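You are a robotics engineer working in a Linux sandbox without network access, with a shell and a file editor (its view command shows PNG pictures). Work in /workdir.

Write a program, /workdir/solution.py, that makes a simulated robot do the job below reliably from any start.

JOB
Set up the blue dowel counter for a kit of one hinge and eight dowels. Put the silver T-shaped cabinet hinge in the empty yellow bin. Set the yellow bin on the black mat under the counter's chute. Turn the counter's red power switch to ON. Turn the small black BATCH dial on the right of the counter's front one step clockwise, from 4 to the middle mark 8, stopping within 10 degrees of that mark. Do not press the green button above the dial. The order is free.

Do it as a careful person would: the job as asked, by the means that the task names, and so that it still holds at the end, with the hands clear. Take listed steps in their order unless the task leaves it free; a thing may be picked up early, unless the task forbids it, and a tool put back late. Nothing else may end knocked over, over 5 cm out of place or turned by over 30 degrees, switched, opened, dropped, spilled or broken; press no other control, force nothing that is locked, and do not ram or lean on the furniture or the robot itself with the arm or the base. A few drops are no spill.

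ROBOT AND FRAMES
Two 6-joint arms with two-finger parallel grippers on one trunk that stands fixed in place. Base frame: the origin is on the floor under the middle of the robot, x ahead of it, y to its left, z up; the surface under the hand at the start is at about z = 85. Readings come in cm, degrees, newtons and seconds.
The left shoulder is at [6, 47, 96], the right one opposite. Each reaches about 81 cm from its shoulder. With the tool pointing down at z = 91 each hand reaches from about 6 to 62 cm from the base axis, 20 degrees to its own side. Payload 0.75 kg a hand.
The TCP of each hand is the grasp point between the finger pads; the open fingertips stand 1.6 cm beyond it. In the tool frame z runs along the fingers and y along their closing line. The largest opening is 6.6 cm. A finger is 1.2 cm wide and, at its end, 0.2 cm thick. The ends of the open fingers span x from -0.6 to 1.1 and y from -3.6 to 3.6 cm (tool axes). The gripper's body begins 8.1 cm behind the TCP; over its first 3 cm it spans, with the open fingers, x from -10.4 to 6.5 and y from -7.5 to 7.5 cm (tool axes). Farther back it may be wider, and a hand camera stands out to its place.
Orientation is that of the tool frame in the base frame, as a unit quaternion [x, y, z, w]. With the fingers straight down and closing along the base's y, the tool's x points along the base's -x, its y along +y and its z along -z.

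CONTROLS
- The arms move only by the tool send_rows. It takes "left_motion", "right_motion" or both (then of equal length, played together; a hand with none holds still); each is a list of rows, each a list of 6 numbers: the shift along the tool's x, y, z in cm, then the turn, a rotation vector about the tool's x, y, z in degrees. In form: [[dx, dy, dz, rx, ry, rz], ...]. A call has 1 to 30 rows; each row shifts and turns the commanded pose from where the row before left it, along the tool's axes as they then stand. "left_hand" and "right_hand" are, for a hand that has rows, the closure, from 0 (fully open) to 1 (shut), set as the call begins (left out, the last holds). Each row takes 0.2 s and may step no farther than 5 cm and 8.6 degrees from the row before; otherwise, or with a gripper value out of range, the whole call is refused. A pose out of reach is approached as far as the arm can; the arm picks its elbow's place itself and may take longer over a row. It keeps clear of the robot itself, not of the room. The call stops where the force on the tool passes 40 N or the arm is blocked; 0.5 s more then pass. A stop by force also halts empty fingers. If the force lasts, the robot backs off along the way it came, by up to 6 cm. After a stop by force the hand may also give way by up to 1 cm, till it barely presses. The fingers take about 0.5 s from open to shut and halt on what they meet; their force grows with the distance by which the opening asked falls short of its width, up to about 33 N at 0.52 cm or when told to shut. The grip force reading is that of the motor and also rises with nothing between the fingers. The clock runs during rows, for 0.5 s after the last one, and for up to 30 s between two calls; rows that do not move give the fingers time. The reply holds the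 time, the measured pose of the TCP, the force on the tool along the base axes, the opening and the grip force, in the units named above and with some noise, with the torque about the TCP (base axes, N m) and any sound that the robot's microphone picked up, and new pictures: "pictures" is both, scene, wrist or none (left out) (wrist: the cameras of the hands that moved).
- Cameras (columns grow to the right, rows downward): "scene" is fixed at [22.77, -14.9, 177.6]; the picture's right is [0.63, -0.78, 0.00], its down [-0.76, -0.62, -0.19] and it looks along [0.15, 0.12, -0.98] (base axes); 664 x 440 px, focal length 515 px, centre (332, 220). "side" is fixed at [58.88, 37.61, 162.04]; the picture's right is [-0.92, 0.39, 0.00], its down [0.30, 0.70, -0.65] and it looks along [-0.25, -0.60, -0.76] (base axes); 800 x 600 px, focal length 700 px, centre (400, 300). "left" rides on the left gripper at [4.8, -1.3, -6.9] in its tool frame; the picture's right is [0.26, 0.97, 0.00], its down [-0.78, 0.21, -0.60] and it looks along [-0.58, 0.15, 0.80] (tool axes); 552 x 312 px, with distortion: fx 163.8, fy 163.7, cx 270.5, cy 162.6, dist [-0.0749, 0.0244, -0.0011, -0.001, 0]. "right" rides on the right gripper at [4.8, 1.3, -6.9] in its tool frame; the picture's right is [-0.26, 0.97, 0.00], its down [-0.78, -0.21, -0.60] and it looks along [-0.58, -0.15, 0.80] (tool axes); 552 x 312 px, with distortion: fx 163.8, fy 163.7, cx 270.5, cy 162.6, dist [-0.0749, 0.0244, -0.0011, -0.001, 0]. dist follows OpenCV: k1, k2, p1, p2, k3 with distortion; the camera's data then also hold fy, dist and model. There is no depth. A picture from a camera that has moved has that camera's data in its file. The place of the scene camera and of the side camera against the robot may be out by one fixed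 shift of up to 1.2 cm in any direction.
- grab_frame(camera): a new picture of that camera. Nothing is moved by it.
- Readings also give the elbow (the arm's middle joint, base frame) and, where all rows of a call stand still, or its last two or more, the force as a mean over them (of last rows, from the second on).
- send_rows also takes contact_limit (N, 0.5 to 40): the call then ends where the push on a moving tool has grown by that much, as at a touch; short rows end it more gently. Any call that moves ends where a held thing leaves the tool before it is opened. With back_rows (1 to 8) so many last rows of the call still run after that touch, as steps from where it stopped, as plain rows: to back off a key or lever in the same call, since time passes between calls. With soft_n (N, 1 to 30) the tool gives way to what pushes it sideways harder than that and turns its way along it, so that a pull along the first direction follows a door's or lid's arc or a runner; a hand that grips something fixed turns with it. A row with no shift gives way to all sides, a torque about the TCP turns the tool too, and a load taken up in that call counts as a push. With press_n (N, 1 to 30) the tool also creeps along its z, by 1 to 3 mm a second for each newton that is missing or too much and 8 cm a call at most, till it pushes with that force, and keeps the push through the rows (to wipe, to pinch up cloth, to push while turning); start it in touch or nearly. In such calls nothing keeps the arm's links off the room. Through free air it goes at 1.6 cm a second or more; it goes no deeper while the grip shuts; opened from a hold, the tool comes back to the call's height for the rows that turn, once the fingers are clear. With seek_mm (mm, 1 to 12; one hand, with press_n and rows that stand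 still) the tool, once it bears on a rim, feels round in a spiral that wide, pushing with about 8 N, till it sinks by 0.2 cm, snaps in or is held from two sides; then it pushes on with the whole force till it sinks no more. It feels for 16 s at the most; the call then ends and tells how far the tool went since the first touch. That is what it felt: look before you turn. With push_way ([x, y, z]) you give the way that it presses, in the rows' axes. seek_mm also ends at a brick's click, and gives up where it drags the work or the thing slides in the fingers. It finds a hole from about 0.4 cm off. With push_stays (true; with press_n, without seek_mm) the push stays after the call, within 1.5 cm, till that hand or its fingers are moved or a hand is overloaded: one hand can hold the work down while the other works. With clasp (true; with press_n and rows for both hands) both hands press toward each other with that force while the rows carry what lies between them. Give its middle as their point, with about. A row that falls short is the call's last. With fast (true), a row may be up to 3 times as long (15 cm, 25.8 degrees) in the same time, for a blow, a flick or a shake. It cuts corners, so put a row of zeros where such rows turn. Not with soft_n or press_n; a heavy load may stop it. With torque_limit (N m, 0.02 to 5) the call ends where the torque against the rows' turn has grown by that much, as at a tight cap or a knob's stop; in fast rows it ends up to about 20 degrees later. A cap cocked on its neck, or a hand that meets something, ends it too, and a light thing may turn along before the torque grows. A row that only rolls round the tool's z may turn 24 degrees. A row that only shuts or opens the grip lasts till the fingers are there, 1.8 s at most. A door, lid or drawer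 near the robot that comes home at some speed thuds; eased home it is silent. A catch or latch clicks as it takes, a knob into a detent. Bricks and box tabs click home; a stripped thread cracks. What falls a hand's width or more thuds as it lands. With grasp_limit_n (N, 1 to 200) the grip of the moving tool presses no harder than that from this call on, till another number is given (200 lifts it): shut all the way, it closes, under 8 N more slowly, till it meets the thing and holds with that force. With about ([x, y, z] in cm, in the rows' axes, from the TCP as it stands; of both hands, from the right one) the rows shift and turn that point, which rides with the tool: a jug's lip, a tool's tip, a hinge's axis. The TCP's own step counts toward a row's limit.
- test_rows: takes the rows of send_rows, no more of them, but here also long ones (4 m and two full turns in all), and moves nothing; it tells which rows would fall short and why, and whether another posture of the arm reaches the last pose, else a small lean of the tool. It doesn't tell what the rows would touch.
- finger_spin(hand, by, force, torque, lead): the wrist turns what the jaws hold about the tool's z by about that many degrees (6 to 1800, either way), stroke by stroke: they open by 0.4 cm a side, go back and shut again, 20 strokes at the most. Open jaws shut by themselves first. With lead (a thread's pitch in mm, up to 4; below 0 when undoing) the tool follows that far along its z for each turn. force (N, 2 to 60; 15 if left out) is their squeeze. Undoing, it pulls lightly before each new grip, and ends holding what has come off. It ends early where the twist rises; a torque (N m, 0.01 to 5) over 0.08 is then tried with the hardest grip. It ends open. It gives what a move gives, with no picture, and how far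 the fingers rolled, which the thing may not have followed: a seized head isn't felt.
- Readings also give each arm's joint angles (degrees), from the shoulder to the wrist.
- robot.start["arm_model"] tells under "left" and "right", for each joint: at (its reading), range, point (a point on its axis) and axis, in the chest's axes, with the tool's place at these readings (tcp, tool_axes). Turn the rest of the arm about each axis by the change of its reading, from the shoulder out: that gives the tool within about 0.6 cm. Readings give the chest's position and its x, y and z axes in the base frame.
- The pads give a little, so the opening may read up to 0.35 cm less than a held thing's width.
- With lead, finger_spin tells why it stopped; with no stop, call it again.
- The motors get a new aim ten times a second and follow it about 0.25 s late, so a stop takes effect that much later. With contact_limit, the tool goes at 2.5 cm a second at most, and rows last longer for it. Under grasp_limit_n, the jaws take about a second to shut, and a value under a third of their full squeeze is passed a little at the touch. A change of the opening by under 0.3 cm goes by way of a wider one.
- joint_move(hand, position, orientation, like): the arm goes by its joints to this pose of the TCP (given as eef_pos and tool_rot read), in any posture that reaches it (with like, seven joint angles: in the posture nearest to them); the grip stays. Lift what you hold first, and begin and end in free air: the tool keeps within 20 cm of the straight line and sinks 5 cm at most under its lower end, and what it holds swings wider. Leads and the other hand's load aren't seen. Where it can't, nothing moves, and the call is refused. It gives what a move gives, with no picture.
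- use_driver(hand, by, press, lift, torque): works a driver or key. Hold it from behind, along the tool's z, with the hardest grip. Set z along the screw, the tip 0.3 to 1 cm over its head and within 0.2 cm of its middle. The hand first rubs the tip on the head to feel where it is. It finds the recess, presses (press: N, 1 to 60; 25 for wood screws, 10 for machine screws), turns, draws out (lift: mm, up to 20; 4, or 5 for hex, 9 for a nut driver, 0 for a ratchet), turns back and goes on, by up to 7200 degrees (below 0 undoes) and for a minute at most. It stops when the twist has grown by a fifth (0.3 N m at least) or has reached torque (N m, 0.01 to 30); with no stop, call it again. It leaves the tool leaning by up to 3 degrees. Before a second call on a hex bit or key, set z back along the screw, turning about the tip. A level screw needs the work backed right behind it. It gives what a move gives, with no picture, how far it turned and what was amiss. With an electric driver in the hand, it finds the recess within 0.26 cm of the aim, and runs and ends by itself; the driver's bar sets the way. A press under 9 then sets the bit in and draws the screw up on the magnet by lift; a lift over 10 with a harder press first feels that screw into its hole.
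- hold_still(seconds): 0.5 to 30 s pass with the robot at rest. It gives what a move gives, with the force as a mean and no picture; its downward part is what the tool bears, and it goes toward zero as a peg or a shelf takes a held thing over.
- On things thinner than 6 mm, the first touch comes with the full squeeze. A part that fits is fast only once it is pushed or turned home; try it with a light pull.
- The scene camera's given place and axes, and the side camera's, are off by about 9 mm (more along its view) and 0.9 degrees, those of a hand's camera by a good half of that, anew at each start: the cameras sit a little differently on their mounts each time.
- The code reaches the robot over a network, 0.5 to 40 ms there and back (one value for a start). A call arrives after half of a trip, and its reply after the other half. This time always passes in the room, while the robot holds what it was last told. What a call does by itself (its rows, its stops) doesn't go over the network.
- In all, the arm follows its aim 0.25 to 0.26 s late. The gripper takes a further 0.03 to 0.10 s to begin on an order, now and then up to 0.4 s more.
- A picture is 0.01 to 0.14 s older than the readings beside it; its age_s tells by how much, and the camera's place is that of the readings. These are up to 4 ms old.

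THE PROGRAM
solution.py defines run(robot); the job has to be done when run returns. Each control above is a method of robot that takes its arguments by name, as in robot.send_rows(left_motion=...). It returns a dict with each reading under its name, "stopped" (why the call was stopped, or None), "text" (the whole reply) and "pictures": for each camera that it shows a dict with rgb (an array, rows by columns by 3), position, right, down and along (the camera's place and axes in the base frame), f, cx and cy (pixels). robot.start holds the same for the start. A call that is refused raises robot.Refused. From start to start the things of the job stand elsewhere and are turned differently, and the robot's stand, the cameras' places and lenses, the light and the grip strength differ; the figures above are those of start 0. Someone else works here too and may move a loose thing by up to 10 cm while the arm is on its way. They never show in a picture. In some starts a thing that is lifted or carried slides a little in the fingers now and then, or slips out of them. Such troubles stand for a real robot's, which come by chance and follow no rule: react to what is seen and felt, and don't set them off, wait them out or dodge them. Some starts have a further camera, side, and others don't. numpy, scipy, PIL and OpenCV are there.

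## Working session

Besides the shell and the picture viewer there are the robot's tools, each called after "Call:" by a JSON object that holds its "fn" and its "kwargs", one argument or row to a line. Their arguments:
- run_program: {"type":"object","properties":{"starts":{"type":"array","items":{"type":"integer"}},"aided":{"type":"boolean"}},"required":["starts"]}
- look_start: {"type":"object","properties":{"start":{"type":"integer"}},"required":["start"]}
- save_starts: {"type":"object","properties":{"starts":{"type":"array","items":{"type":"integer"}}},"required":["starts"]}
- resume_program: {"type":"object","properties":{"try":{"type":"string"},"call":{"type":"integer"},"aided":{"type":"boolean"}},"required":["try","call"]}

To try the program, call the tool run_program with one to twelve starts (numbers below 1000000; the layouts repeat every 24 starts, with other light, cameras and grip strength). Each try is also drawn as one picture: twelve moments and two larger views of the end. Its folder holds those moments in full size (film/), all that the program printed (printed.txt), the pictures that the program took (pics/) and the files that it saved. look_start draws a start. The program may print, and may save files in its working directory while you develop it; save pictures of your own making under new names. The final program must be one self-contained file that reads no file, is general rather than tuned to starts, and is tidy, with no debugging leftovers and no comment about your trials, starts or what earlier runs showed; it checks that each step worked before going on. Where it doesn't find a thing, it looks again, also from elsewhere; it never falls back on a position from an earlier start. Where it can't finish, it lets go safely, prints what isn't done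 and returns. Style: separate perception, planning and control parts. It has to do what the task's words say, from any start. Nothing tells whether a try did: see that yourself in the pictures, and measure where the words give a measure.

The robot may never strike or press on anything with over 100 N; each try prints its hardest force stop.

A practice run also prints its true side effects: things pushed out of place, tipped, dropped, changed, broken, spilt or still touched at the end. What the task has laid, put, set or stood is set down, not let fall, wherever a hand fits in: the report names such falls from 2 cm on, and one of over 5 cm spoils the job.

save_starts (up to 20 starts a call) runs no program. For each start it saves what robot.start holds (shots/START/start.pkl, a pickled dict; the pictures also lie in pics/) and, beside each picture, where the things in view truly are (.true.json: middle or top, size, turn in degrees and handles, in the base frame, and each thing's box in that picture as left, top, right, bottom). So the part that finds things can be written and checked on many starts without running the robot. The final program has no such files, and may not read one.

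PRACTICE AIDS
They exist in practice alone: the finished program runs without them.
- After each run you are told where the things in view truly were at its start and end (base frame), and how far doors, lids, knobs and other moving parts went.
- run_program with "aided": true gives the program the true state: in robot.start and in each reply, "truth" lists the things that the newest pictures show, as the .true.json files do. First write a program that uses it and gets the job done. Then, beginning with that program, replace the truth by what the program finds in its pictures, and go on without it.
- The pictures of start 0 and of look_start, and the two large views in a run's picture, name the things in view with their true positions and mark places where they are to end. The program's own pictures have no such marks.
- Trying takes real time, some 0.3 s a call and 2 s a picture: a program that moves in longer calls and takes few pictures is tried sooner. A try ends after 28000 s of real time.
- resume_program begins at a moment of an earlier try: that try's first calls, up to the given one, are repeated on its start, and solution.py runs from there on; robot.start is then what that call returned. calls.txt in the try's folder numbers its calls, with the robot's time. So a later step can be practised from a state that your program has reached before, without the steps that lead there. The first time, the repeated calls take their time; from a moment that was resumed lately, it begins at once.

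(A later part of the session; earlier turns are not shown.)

```bash
sed -n 1,600p /workdir/solution.py
```

```text
"""Set up the dowel counter: hinge in the bin, bin on the mat, power ON, batch 8.

Lengths are in cm, angles in degrees and poses are 4 x 4 matrices. Unless said
otherwise they are in the counter's frame: the origin lies on the bench under
the middle of the counter's front, x points into the counter and z up.
"""
import itertools
from collections import Counter, namedtuple
from functools import cached_property, partial

import cv2
import numpy as np
from scipy import ndimage
from scipy.spatial.transform import Rotation


# ------------------------------------------------------------------ geometry

def frame(position=(0, 0, 0), turn=(0, 0, 0)):
    """Pose from a position and a rotation vector."""
    pose = np.eye(4)
    pose[:3, :3] = cv2.Rodrigues(np.radians(np.array(turn, float)))[0]
    pose[:3, 3] = position
    return pose


def turn_of(pose):
    return np.degrees(cv2.Rodrigues(np.ascontiguousarray(pose[:3, :3]))[0].ravel())


def yaw_of(pose):
    return np.degrees(np.arctan2(pose[1, 0], pose[0, 0]))


def inverse(pose):
    return np.linalg.inv(pose)


def apply(pose, points):
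    return np.asarray(points, float) @ pose[:3, :3].T + pose[:3, 3]


def shifted(pose, shift):
    return frame(shift) @ pose


def wrapped(angle, period=360.0):
    return (angle + period / 2) % period - period / 2


def norm(vectors):
    return np.linalg.norm(vectors, axis=-1)


def first(option):
    return option[0]


def separation(a, b):
    """Distance and angle between two poses."""
    return norm(a[:3, 3] - b[:3, 3]), norm(turn_of(inverse(a) @ b))


def between(a, b, step, swing):
    """Evenly spaced poses after a, up to and with b."""
    distance, angle = separation(a, b)
    count = max(1, int(np.ceil(max(distance / step, angle / swing))))
    shift, turn = b[:3, 3] - a[:3, 3], turn_of(inverse(a) @ b)
    return [shifted(a @ frame(turn=turn * k / count), shift * k / count) for k in range(1, count + 1)]


class Box:
    """A block with bounds in its own frame. Its tone is how warm it looks; NaN if that is unknown."""

    def __init__(self, x, y, z, tone=np.nan, pose=None):
        self.bounds = np.array([x, y, z], float)
        self.tone = tone
        self.pose = np.eye(4) if pose is None else pose

    @cached_property
    def extent(self):
        """The least and the greatest coordinates of its corners."""
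        corners = apply(self.pose, list(itertools.product(*self.bounds)))
        return np.array([corners.min(0), corners.max(0)])

    def placed(self, pose):
        return Box(*self.bounds, self.tone, pose @ self.pose)

    def blind(self, margin):
        """A grown copy that only hides what lies behind it."""
        return Box(*(self.bounds + [-margin, margin]), np.nan, self.pose)

    def local(self, points):
        return (points - self.pose[:3, 3]) @ self.pose[:3, :3]

    def distance(self, points):
        """Signed distance of points from the surface."""
        beyond = np.abs(self.local(points) - self.bounds.mean(1)) - np.ptp(self.bounds, axis=1) / 2
        return norm(np.maximum(beyond, 0)) + np.minimum(beyond.max(-1), 0)

    def hit(self, origin, rays):
        """How far rays travel before they enter the block; infinite where they miss it."""
        slope = 1 / (rays @ self.pose[:3, :3] + 1e-12)
        low, high = (self.bounds.T - self.local(origin))[:, None] * slope
        enter, leave = np.minimum(low, high).max(-1), np.maximum(low, high).min(-1)
        return np.where((enter <= leave) & (enter > 0), enter, np.inf)

    def edges(self, spacing):
        """Points along the twelve edges, and the edges' directions there."""
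        points, directions = [], []
        for axis in range(3):
            ticks = list(self.bounds)
            count = max(1, int(np.ptp(ticks[axis]) / spacing))
            ticks[axis] = np.linspace(*ticks[axis], 2 * count + 1)[1::2]
            points += itertools.product(*ticks)
            directions += [self.pose[:3, axis]] * 4 * count
        return apply(self.pose, points), np.array(directions)

    def skin(self, spacing):
        """Points that cover the surface."""
        ticks = [np.linspace(low, high, int(np.ceil((high - low) / spacing)) + 1) for low, high in self.bounds]
        points = np.array(list(itertools.product(*ticks)))
        return apply(self.pose, points[(points[..., None] == self.bounds).any((1, 2))])


def place(boxes, pose):
    return [box.placed(pose) for box in boxes]


def blind(boxes, margin):
    return [box.blind(margin) for box in boxes]


def cast(origin, rays, boxes):
    """Distance to the first block that each ray meets, and that block's tone."""
    hits = np.array([box.hit(origin, rays) for box in boxes])
    distance, tones = hits.min(0), np.array([box.tone for box in boxes])
    return distance, np.where(np.isfinite(distance), tones[hits.argmin(0)], np.nan)


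# -------------------------------------------------------------------- shapes

BLUE, GREY, WOOD, YELLOW = -0.28, 0.0, 0.21, 0.56

BENCH_HEIGHT = 85.0
BENCH = Box((-23, 60), (-150, 150), (-5, 0), WOOD)
BODY = Box((0.05, 36), (-17, 17), (0, 26), BLUE)
HOPPER = Box((-1, 36), (-17, 17), (26, 52))
MAT = Box((-22, 0), (-9, 9), (0, 0.8), GREY)
CHUTE = Box((-12, 0.1), (-3, 3), (13, 16), GREY)
DISPLAY = Box((-0.05, 0.1), (-7.45, 7.45), (19.85, 24.3), GREY)
PANELS = [Box((0, 0.1), (y - 4.05, y + 4.05), (9.95, 18.05), GREY) for y in (11.5, -11.5)]
KNOB_SPACES = [Box((-3, 0), (y - 1.7, y + 1.7), (12.3, 15.7)) for y in (11.5, -11.5)]
BUTTON = Box((-1.8, 0), (-15.5, -10.5), (19, 24.5))
LANDMARKS = [MAT, CHUTE, DISPLAY] + PANELS
BACKDROP = [BENCH, BODY, HOPPER, BUTTON] + KNOB_SPACES
STATION = LANDMARKS + BACKDROP
COUNTER = [BODY, HOPPER, CHUTE, BUTTON] + KNOB_SPACES

# The bin's frame lies under its middle, with x toward its low wall.
BIN_PLACE = frame((-11.2, 0, MAT.bounds[2, 1]))
BIN_FLOOR = 0.4
BIN_BULK = Box((-8, 8), (-7, 7), (0, 5), YELLOW)
BIN_SIDES = [Box((-8, 8), (6.8, 7), (0, 5), YELLOW), Box((-8, 8), (-7, -6.8), (0, 5), YELLOW),
             Box((-8, -7.8), (-7, 7), (0, 5), YELLOW), Box((7.8, 8), (-7, 7), (0, 5), YELLOW)]
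BIN_LOW_WALL = Box((7.8, 8), (-7, 7), (0, 2.75), YELLOW)
BIN_LABEL = Box((8, 8.05), (-5, 5), (-0.1, 2.3))
BIN = BIN_SIDES[:3] + [BIN_LOW_WALL, BIN_LABEL, Box((-8, 8), (-7, 7), (0, BIN_FLOOR), YELLOW)]

# The hinge's frame lies under the middle of its arm, with x toward the cup and its cross plate.
HINGE = [Box((-3.3, 3.6), (-0.85, 0.85), (0, 1.5)), Box((3.6, 4.8), (-1.3, 1.3), (0, 1.5)),
         Box((4.8, 7.1), (-3.1, 3.1), (0, 1.5))]
HINGE_MIDDLE = np.array([2.2, 0, 0])

# A knob's angle is that of its pointer, clockwise from straight up; rest is its first mark.
Knob = namedtuple("Knob", "name y rest wanted tolerance")
SWITCH = Knob("the power switch", 11.5, -45.0, 45.0, 7.0)
DIAL = Knob("the batch dial", -11.5, -60.0, 0.0, 5.5)
KNOB_HEIGHT, KNOB_DEPTH = 14.0, 2.75
KNOB_OPEN_GAP, KNOB_HELD_GAPS = 3.0, (0.7, 1.4)

# The middle of the fingertips in the tool frame, the widest opening, and limits of the squeeze in newtons.
TIPS = np.array([0.3, 0, 1.6])
FULL_GAP = 6.6
GENTLE, FIRM = 7.5, 200


def finger_boxes(gap):
    """The tapering fingers in the tool frame."""
    tiers = [(0.8, 0.6, -1.1, 0), (1.3, 1.1, -2.5, -1.1), (2, 1.7, -4.4, -2.5), (3.1, 2.4, -9.7, -4.4)]
    return [Box((-half, half), sorted((side * gap / 2, side * (gap / 2 + thick))), (back, front), pose=frame(TIPS))
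            for side in (-1, 1) for half, thick, back, front in tiers]


def hand_boxes(side):
    """Rail, motor, bracket and camera of a gripper, in the tool frame."""
    camera = (-2.6, 0) if side == "left" else (0, 2.6)
    return [Box((-2.7, 3.2), (-7.5, 7.5), (-10.8, -8)), Box((-3, 3), (-3, 3), (-22, -10.8)),
            Box((-11.5, -5.2), (-2.7, 2.7), (-13.5, -9.5)), Box((-5.2, -3), (-1.5, 1.5), (-14, -11.5)),
            Box((3.2, 6.7), camera, (-9, -6.6))]


def limb_box(start, end, radius):
    """A block around an arm's link."""
    length = norm(end - start)
    turn = Rotation.align_vectors([(end - start) / length], [(0, 0, 1)])[0].as_rotvec(degrees=True)
    return Box((-radius, radius), (-radius, radius), (-radius, length + radius), pose=frame(start, turn))


def level_under(point, bin_pose=None):
    """Height of what a thing stands on at this place: the bench, the mat or the floor of the bin."""
    if bin_pose is not None and inside(bin_pose, point):
        return bin_pose[2, 3] + BIN_FLOOR
    return MAT.bounds[2, 1] if MAT.distance(np.array([point[0], point[1], 0.4])) < 0 else 0.0


def at_rest(pose, middle=(0, 0, 0), bin_pose=None):
    """The pose of a thing that lies flat on whatever is under its middle."""
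    return frame((*pose[:2, 3], level_under(apply(pose, middle), bin_pose)), (0, 0, yaw_of(pose)))


def inside(bin_pose, point):
    return BIN_BULK.distance(apply(inverse(bin_pose), [point[0], point[1], bin_pose[2, 3] + 2.5])) < 0


def stands_in_place(bin_pose):
    corners = apply(bin_pose, list(itertools.product(*BIN_BULK.bounds[:2], [0])))
    return MAT.distance(corners).max() < 0.5 and separation(bin_pose, BIN_PLACE)[0] < 1.8


def holds_hinge(bin_pose, hinge):
    return all(inside(bin_pose, apply(hinge, HINGE_MIDDLE + (reach, 0, 0))) for reach in (-3.5, 3.5))


# ---------------------------------------------------------------- kinematics

def about_y(angle):
    c, s = np.cos(np.radians(angle)), np.sin(np.radians(angle))
    return np.array([[c, 0, s], [0, 1, 0], [-s, 0, c]])


def about_z(angle):
    c, s = np.cos(np.radians(angle)), np.sin(np.radians(angle))
    return np.array([[c, -s, 0], [s, c, 0], [0, 0, 1]])


class Chain:
    """One arm in the base frame. Its joints are waist, shoulder, elbow, forearm roll, wrist pitch and wrist roll."""

    MOVING = [0, 1, 3, 4, 5, 6]

    def __init__(self, model, chest):
        _, shoulder, elbow, _, wrist, _ = np.array(model["point"])[self.MOVING]
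        self.shoulder = shoulder + chest
        self.sense = np.sign(model["axis"][0][2])
        self.upper, self.fore, self.hand = norm(np.diff([shoulder, elbow, wrist, model["tcp"]], axis=0))
        outward = about_z(self.sense * model["at"][0])[:, 0]
        self.crook = np.degrees(np.arctan2((elbow - shoulder) @ outward, (elbow - shoulder)[2])) - model["at"][1]
        self.low, self.high = np.array(model["range"])[self.MOVING].T

    def links(self, q):
        """A point on each joint's axis, the axes, and the tool's pose."""
        waist = about_z(self.sense * q[0])
        fore = waist @ about_y(q[1] + q[2])
        wrist = fore @ about_z(self.sense * q[3]) @ about_y(q[4])
        elbow = self.shoulder + self.upper * (waist @ about_y(q[1] + self.crook))[:, 2]
        centre = elbow + self.fore * fore[:, 2]
        tool = np.eye(4)
        tool[:3, :3], tool[:3, 3] = wrist @ about_z(self.sense * q[5]), centre + self.hand * wrist[:, 2]
        axes = [self.sense * waist[:, 2], waist[:, 1], waist[:, 1],
                self.sense * fore[:, 2], wrist[:, 1], self.sense * wrist[:, 2]]
        return np.array([self.shoulder, self.shoulder, elbow, centre, centre, centre]), np.array(axes), tool

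    def tool(self, q):
        return self.links(q)[2]

    def solve(self, tool, bend):
        """Joint angles for a tool pose, with the wrist pitched to the side of bend; None if it is too far."""
        x, y, z = tool[:3, 3] - self.hand * tool[:3, 2] - self.shoulder
        span = np.sqrt(x * x + y * y + z * z)
        if not 10 < span < self.upper + self.fore:
            return None
        heading, slope = np.degrees([np.arctan2(y, x), np.arctan2(np.hypot(x, y), z)])
        sides = np.array([self.upper, self.fore])
        rise, fall = np.degrees(np.arccos((sides ** 2 + span ** 2 - sides[::-1] ** 2) / (2 * sides * span)))
        shoulder = slope - rise - self.crook
        m = (about_z(heading) @ about_y(slope + fall)).T @ tool[:3, :3]
        s = 1 if bend >= 0 else -1
        roll, pitch, spin = np.degrees([np.arctan2(s * m[1, 2], s * m[0, 2]),
                                        np.arctan2(s * np.hypot(m[0, 2], m[1, 2]), m[2, 2]),
                                        np.arctan2(s * m[2, 1], -s * m[2, 0])])
        return np.array([self.sense * heading, shoulder, slope + fall - shoulder,
                         self.sense * roll, pitch, self.sense * spin])

    def slack(self, q):
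        """Degrees left before a joint limit, a straight elbow, or a straight or folded wrist."""
        return min((q - self.low).min() - 3, (self.high - q).min() - 3,
                   q[2] - self.crook - 15, 1.5 * (abs(q[4]) - 14), 105 - abs(q[4]))

    def burden(self, q):
        """The torque of the arm's own weight on each joint, in N m."""
        points, axes, tool = self.links(q)
        masses = [(2, 7.0, points[[1, 2]].mean(0)), (3, 9.0, points[[2, 3]].mean(0)),
                  (6, 6.5, apply(tool, (-0.7, 0, -11)))]
        torque = np.zeros(6)
        for carriers, weight, centre in masses:
            lever = centre - points[:carriers]
            torque[:carriers] += weight / 100 * (lever[:, 0] * axes[:carriers, 1] - lever[:, 1] * axes[:carriers, 0])
        return torque


# ---------------------------------------------------------------- perception

Fit = namedtuple("Fit", "pose support count covariance")


class View:
    """A picture, its camera's given and corrected pose, and the parts of the robot that screened it."""

    def __init__(self, picture):
        self.rgb = np.asarray(picture["rgb"], np.float32)
        axes = np.column_stack([picture["right"], picture["down"], picture["along"]])
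        self.given = frame(picture["position"], turn_of(axes))
        self.pose = self.given
        self.focal = np.array([picture["f"], picture.get("fy", picture["f"])])
        self.centre = np.array([picture["cx"], picture["cy"]]) - 0.5
        self.lens = np.zeros(5) if picture.get("dist") is None else np.array(picture["dist"], float)
        self.size = np.array(self.rgb.shape[1::-1])
        red, _, blue = cv2.split(cv2.GaussianBlur(self.rgb, (0, 0), 0.7))
        self.warmth = (red - blue) / (red + blue + 20)
        self.grey = self.rgb.mean(-1)
        self.screens = []

    @property
    def eye(self):
        return self.pose[:3, 3]

    def project(self, points):
        """Pixels of points; far outside the picture for those that are behind the camera."""
        local = (np.asarray(points, float) - self.eye) @ self.pose[:3, :3]
        x, y = np.moveaxis(np.clip(local[..., :2] / np.maximum(local[..., 2:], 1e-6), -5, 5), -1, 0)
        k1, k2, p1, p2, k3 = self.lens
        r2 = x * x + y * y
        gain = 1 + r2 * (k1 + r2 * (k2 + r2 * k3))
        bent = [x * gain + 2 * p1 * x * y + p2 * (r2 + 2 * x * x), y * gain + p1 * (r2 + 2 * y * y) + 2 * p2 * x * y]
        return np.stack(bent, -1) * self.focal + self.centre

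    def shows(self, pixels, border=2):
        return ((pixels >= border) & (pixels <= self.size - 1 - border)).all(-1)

    def rays(self, points):
        """Unit vectors from the camera to points, and the points' distances."""
        distance = norm(points - self.eye)
        return (points - self.eye) / distance[..., None], distance

    def sees(self, points, boxes):
        """Which points are in the picture and not behind any of the blocks."""
        rays, distance = self.rays(points)
        return self.shows(self.project(points)) & (cast(self.eye, rays, boxes)[0] > distance - 0.15)


def sample(image, pixels):
    return ndimage.map_coordinates(image, [pixels[..., 1], pixels[..., 0]], order=1, mode="nearest")


def outline(view, boxes, others, spacing=0.5):
    """Visible points of the blocks' edges where the tone changes.

    Their directions along the edges are such that the warmer side lies on the right in the picture.
    """
    points, along = map(np.concatenate, zip(*[box.edges(spacing) for box in boxes]))
    world = boxes + others
    rays, _ = view.rays(points)
    across = np.cross(rays, along)
    slant = norm(across)
    across *= 0.02 / (slant[:, None] + 1e-9)
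    right, left = (cast(view.eye, view.rays(points + side * across)[0], world)[1] for side in (1, -1))
    keep = view.sees(points, world) & (slant > 0.2) & (np.abs(np.nan_to_num(right - left)) > 0.1)
    return points[keep], along[keep] * np.sign(right - left)[keep, None]


def nearest_edges(view, image, points, along, reach, contrast):
    """Search across an outline for the place where the image rises; gives pixels, normals, offsets, found."""
    pixels = view.project(points)
    tangent = view.project(points + 0.02 * along) - pixels
    normals = tangent[:, ::-1] * [-1, 1] / (norm(tangent)[:, None] + 1e-12)
    steps = np.arange(-reach - 1.5, reach + 1.6, 0.5)
    profile = sample(image, pixels[:, None] + normals[:, None] * steps[:, None])
    slope = 2 * ndimage.gaussian_filter1d(profile, 1.6, axis=1, order=1, mode="nearest")
    before, here, after = slope[:, :-2], slope[:, 1:-1], slope[:, 2:]
    peak = (here >= before) & (here > after) & (here > contrast)
    merit = peak * np.minimum(here, 4 * contrast) / (1 + (steps[1:-1] / reach) ** 2)
    best = np.arange(len(points)), merit.argmax(1)
    bend = np.minimum(before[best] + after[best] - 2 * here[best], -1e-6)
    offsets = steps[1:-1][best[1]] + np.clip(0.25 * (before[best] - after[best]) / bend, -0.5, 0.5)
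    return pixels, normals, offsets, peak[best] & view.shows(pixels)


def fit_outline(sights, guess, start, doubt, reaches, contrast=4.0):
    """Move a body till its outlines lie on the edges of the pictures.

    sights(pose) lists (view, image, points, along) for the body at that pose. The fit sets out from start; doubt
    tells how far the body may be from guess, along and about each of its own axes.
    """
    doubt = np.maximum(np.array(doubt, float), 1e-3)
    pose = start
    for reach in reaches:
        shifts, slopes, count = [np.zeros(0)], [np.zeros((0, 6))], 0
        for view, image, points, along in sights(pose):
            pixels, normals, offsets, found = nearest_edges(view, image, points, along, reach, contrast)
            local = apply(inverse(pose), points)
            nudged = [view.project(apply(pose @ frame(d[:3], d[3:]), local)) for d in 0.01 * np.eye(6)]
            slopes.append((100 * ((np.array(nudged) - pixels) * normals).sum(-1)).T[found])
            shifts.append(offsets[found])
            count += len(points)
        shifts, slopes = np.concatenate(shifts), np.concatenate(slopes)
        drift = inverse(guess) @ pose
        drift, step = np.r_[drift[:3, 3], turn_of(drift)], np.zeros(6)
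        for scale in np.geomspace(reach, max(0.5, reach / 6), 6):
            weight = 0.5 / (1 + ((shifts - slopes @ step) / scale) ** 2) ** 2
            stiffness = (slopes.T * weight) @ slopes + np.diag(doubt ** -2)
            step = np.linalg.solve(stiffness, (slopes.T * weight) @ shifts - drift / doubt ** 2)
        pose = pose @ frame(step[:3], step[3:])
    agree = int((np.abs(shifts - slopes @ step) < 1.3).sum())
    return Fit(pose, agree / max(count, 1), agree, np.linalg.inv(stiffness))


def fit_mount(views, mount, gap):
    """The hand camera's true pose in the tool frame, from the outline of the fingertips in its pictures."""
    points, along = [], []
    for side in (-1, 1):
        corners = np.array([(1.05, 0.95, -2.5), (0.44, 0.07, 0), (-0.44, 0.04, 0), (-1.77, 0.4, -4)])
        corners = (corners + [0, gap / 2, 0]) * [1, side, 1] + TIPS
        for a, b in zip(corners, corners[1:]):
            points += list(np.linspace(a, b, 14)[2:-2])
            along += [side * (b - a) / norm(b - a)] * 10
    points, along = np.array(points), np.array(along)
    for view in views:
        view.pose = mount

    def sights(pose):
        return [(view, np.clip(view.grey, 45, 200), apply(pose, points), along) for view in views]

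    fits = [fit_outline(sights, np.eye(4), frame(shift), (0.5, 0.5, 0.6, 0, 0, 0), (10, 6, 4, 2))
            for shift in itertools.product((-0.7, 0, 0.7), repeat=3)]
    fit = max(fits, key=lambda f: f.count)
    return fit._replace(pose=inverse(fit.pose) @ mount)


def tone_marks(view):
    """Visible points of the counter and the bench before it, their tones, and weights that balance the tones."""
    front = np.array(list(itertools.product([0], np.arange(-16, 16.1, 1.3), np.arange(1.5, 26, 1.3))))
    bench = np.array(list(itertools.product(np.arange(-21, 0, 2), np.arange(-16, 17, 2), [0.8])))
    points = np.vstack([front, bench])
    tones = cast(view.eye, view.rays(points)[0], STATION + view.screens)[1]
    keep = np.isfinite(tones)
    _, kind, counts = np.unique((tones + (points[:, 0] < 0))[keep], return_inverse=True, return_counts=True)
    return points[keep], tones[keep], 1 / (counts[kind] + 30.0)


def tone_match(view, points, tones, weights):
    """How well the picture has the expected tones at the points, from -1 to 1."""
    pixels = view.project(points)
    match = np.clip(2 - np.abs(sample(view.warmth, pixels) - tones) / 0.07, -1, 1)
    return (match * view.shows(pixels)) @ weights / (weights.sum() + 1e-9)


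def register(view, doubt, swing):
    """Correct the view's pose by the counter's landmarks; swing is how far off its aim may be."""
    guess = view.pose
    points, tones, weights = tone_marks(view)
    aims = np.linspace(-swing, swing, 13)
    turns = np.array(list(itertools.product(aims, aims, aims[::3])))
    moved = np.array([apply(guess @ frame(turn=turn) @ inverse(guess), points) for turn in turns])
    turn = turns[(tone_match(view, moved, tones, weights) - 0.002 * norm(turns)).argmax()]
    image = view.rgb[..., 0] - view.rgb[..., 2]

    # The body that is fitted is the room, as seen from a camera that stays at the guess.
    def sights(pose):
        motion = pose @ inverse(guess)
        view.pose = inverse(motion) @ guess
        points, along = outline(view, LANDMARKS, BACKDROP + view.screens)
        view.pose = guess
        return [(view, image, apply(motion, points), along @ motion[:3, :3].T)]

    fits = [fit_outline(sights, guess, start, doubt, (12, 9, 6, 4, 3, 2))
            for start in (guess, guess @ frame(turn=turn))]
    fit = max(fits, key=lambda f: f.count)
    view.pose = guess @ inverse(fit.pose) @ guess
    return fit


def find_counter(view, robot_parts, sway):
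    """The base's pose in the counter's frame, or None if it isn't seen. The camera's aim may be off by sway."""
    stands = [frame((x, y, BENCH_HEIGHT), (0, 0, yaw))
              for x in np.arange(40, 85, 1.5) for y in np.arange(-45, 45, 1.5) for yaw in (0, -12, 12)]
    stand = stands[len(stands) // 2]
    for _ in range(2):
        view.pose, view.screens = inverse(stand) @ view.given, []
        points, tones, weights = tone_marks(view)
        view.pose = view.given
        match = np.concatenate([tone_match(view, np.array([apply(s, points) for s in stands[k:k + 500]]),
                                           tones, weights) for k in range(0, len(stands), 500)])
        stand = stands[match.argmax()]
        stands = [stand @ frame((x, y, 0), (0, 0, yaw))
                  for x in np.arange(-4, 4.1, 0.8) for y in np.arange(-4, 4.1, 0.8) for yaw in range(-12, 13, 3)]
    view.pose, view.screens = inverse(stand) @ view.given, place(robot_parts, inverse(stand))
    fit = register(view, (4, 4, 2, sway, sway, sway + 1.2), 1.5 * sway)
    base = view.pose @ inverse(view.given)
    if fit.support < 0.55 or fit.count < 90 or base[2, 2] < np.cos(np.radians(1.5 + 2 * sway)):
        return None
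    origin = apply(inverse(base), (0, 0, 0))
    return inverse(frame((origin[0], origin[1], BENCH_HEIGHT), (0, 0, -yaw_of(base))))


CELL = 0.2
GRID = np.stack(np.meshgrid(np.arange(-34, 26, CELL), np.arange(-36, 60, CELL), indexing="ij"), -1)


def grid_points(height, stride=1):
    places = GRID[stride // 2::stride, stride // 2::stride]
    heights = np.broadcast_to(height, GRID.shape[:2])[stride // 2::stride, stride // 2::stride]
    return np.dstack([places, heights])


def look_up(chart, points, outside):
    cells = ((points[:, :2] - GRID[0, 0]) / CELL).T
    return ndimage.map_coordinates(chart, cells, order=0, mode="constant", cval=outside)


def spread_out(coarse):
    return cv2.resize(coarse.astype(np.float32), GRID.shape[1::-1], interpolation=cv2.INTER_LINEAR)


def top_view(views, evidence, heights, screens):
    """Map of the bench, from -1 to 1, of where the views show a thing at all of these heights; 0 where unseen.

    A near view counts more than a far one, and a grazing one hardly at all.
    """
    total, weights = np.zeros(GRID.shape[:2], np.float32), np.zeros(GRID.shape[:2], np.float32)
    for view in views:
        image = evidence(view)
        value = np.min([sample(image, view.project(grid_points(h))) for h in heights], 0)
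        coarse = [grid_points(h, 4) for h in heights]
        seen = np.all([view.sees(c.reshape(-1, 3), screens + view.screens) for c in coarse], 0)
        rays, distance = view.rays(coarse[0])
        detail = np.clip(view.focal[0] / distance / 4, 1, 3) * np.clip((-rays[..., 2] - 0.42) / 0.25, 0, 1)
        weight = spread_out(seen.reshape(detail.shape) * detail ** 2)
        total += weight * value
        weights += weight
    return total / np.maximum(weights, 1)


def match_shape(chart, shape, rim, yaws, bias):
    """Where a footprint best fits a map: filled, with an empty rim around it. Gives its pose and a score up to 1.

    What is seen to speak against a pose counts more than what speaks for it.
    """
    half = int((max(np.abs(box.bounds[:2]).max() for box in shape) * 1.4 + rim) / CELL)
    ticks = np.arange(-half, half + 1) * CELL
    patch = np.stack(np.meshgrid(ticks, ticks, [0.7], indexing="ij"), -1)[:, :, 0]
    present, absent = np.minimum(chart, 1.8 * chart), np.minimum(-chart, -1.4 * chart)

    def mean_over(values, area):
        return cv2.filter2D(values, -1, (area / area.sum()).astype(np.float32), borderType=cv2.BORDER_CONSTANT)

    def best_at(yaw):
        distance = np.min([box.distance(patch @ about_z(yaw)) for box in shape], 0)
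        filled = np.clip(0.5 - distance / CELL, 0, 1)
        around = np.clip(0.5 + (rim - distance) / CELL, 0, 1) - filled
        score = (mean_over(present, filled) + mean_over(absent, around)) / 2 + bias
        cell = np.unravel_index(score.argmax(), score.shape)
        return float(score[cell]), yaw, cell

    _, rough, _ = max(map(best_at, yaws))
    score, yaw, cell = max(map(best_at, rough + np.arange(-4.5, 5, 1.5)))
    return frame((*GRID[cell], 0), (0, 0, yaw)), score


def plain_warmth(view):
    """The picture's warmth less its colour cast, which the bench and the mat tell."""
    points = grid_points(0.0, 10).reshape(-1, 3)
    tones = cast(view.eye, view.rays(points)[0], STATION + view.screens)[1]
    pixels = view.project(points)
    excess = (sample(view.warmth, pixels) - tones)[view.shows(pixels) & np.isin(tones, (GREY, WOOD))]
    excess = excess[np.abs(excess) < 0.13]
    return view.warmth - (np.median(excess) if len(excess) > 15 else 0)


def yellowness(view):
    red, green, _ = cv2.split(view.rgb)
    warm = np.clip((plain_warmth(view) - (WOOD + YELLOW) / 2) / 0.08, -1, 1)
    return np.where((green > 0.5 * red) & (green < 1.1 * red), warm, -1)


def fit_bin(views, guess, doubt):
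    images = [view.rgb[..., 0] - 1.7 * view.rgb[..., 2] for view in views]

    def sights(pose):
        return [(view, image, *outline(view, place(BIN, pose), STATION + view.screens))
```

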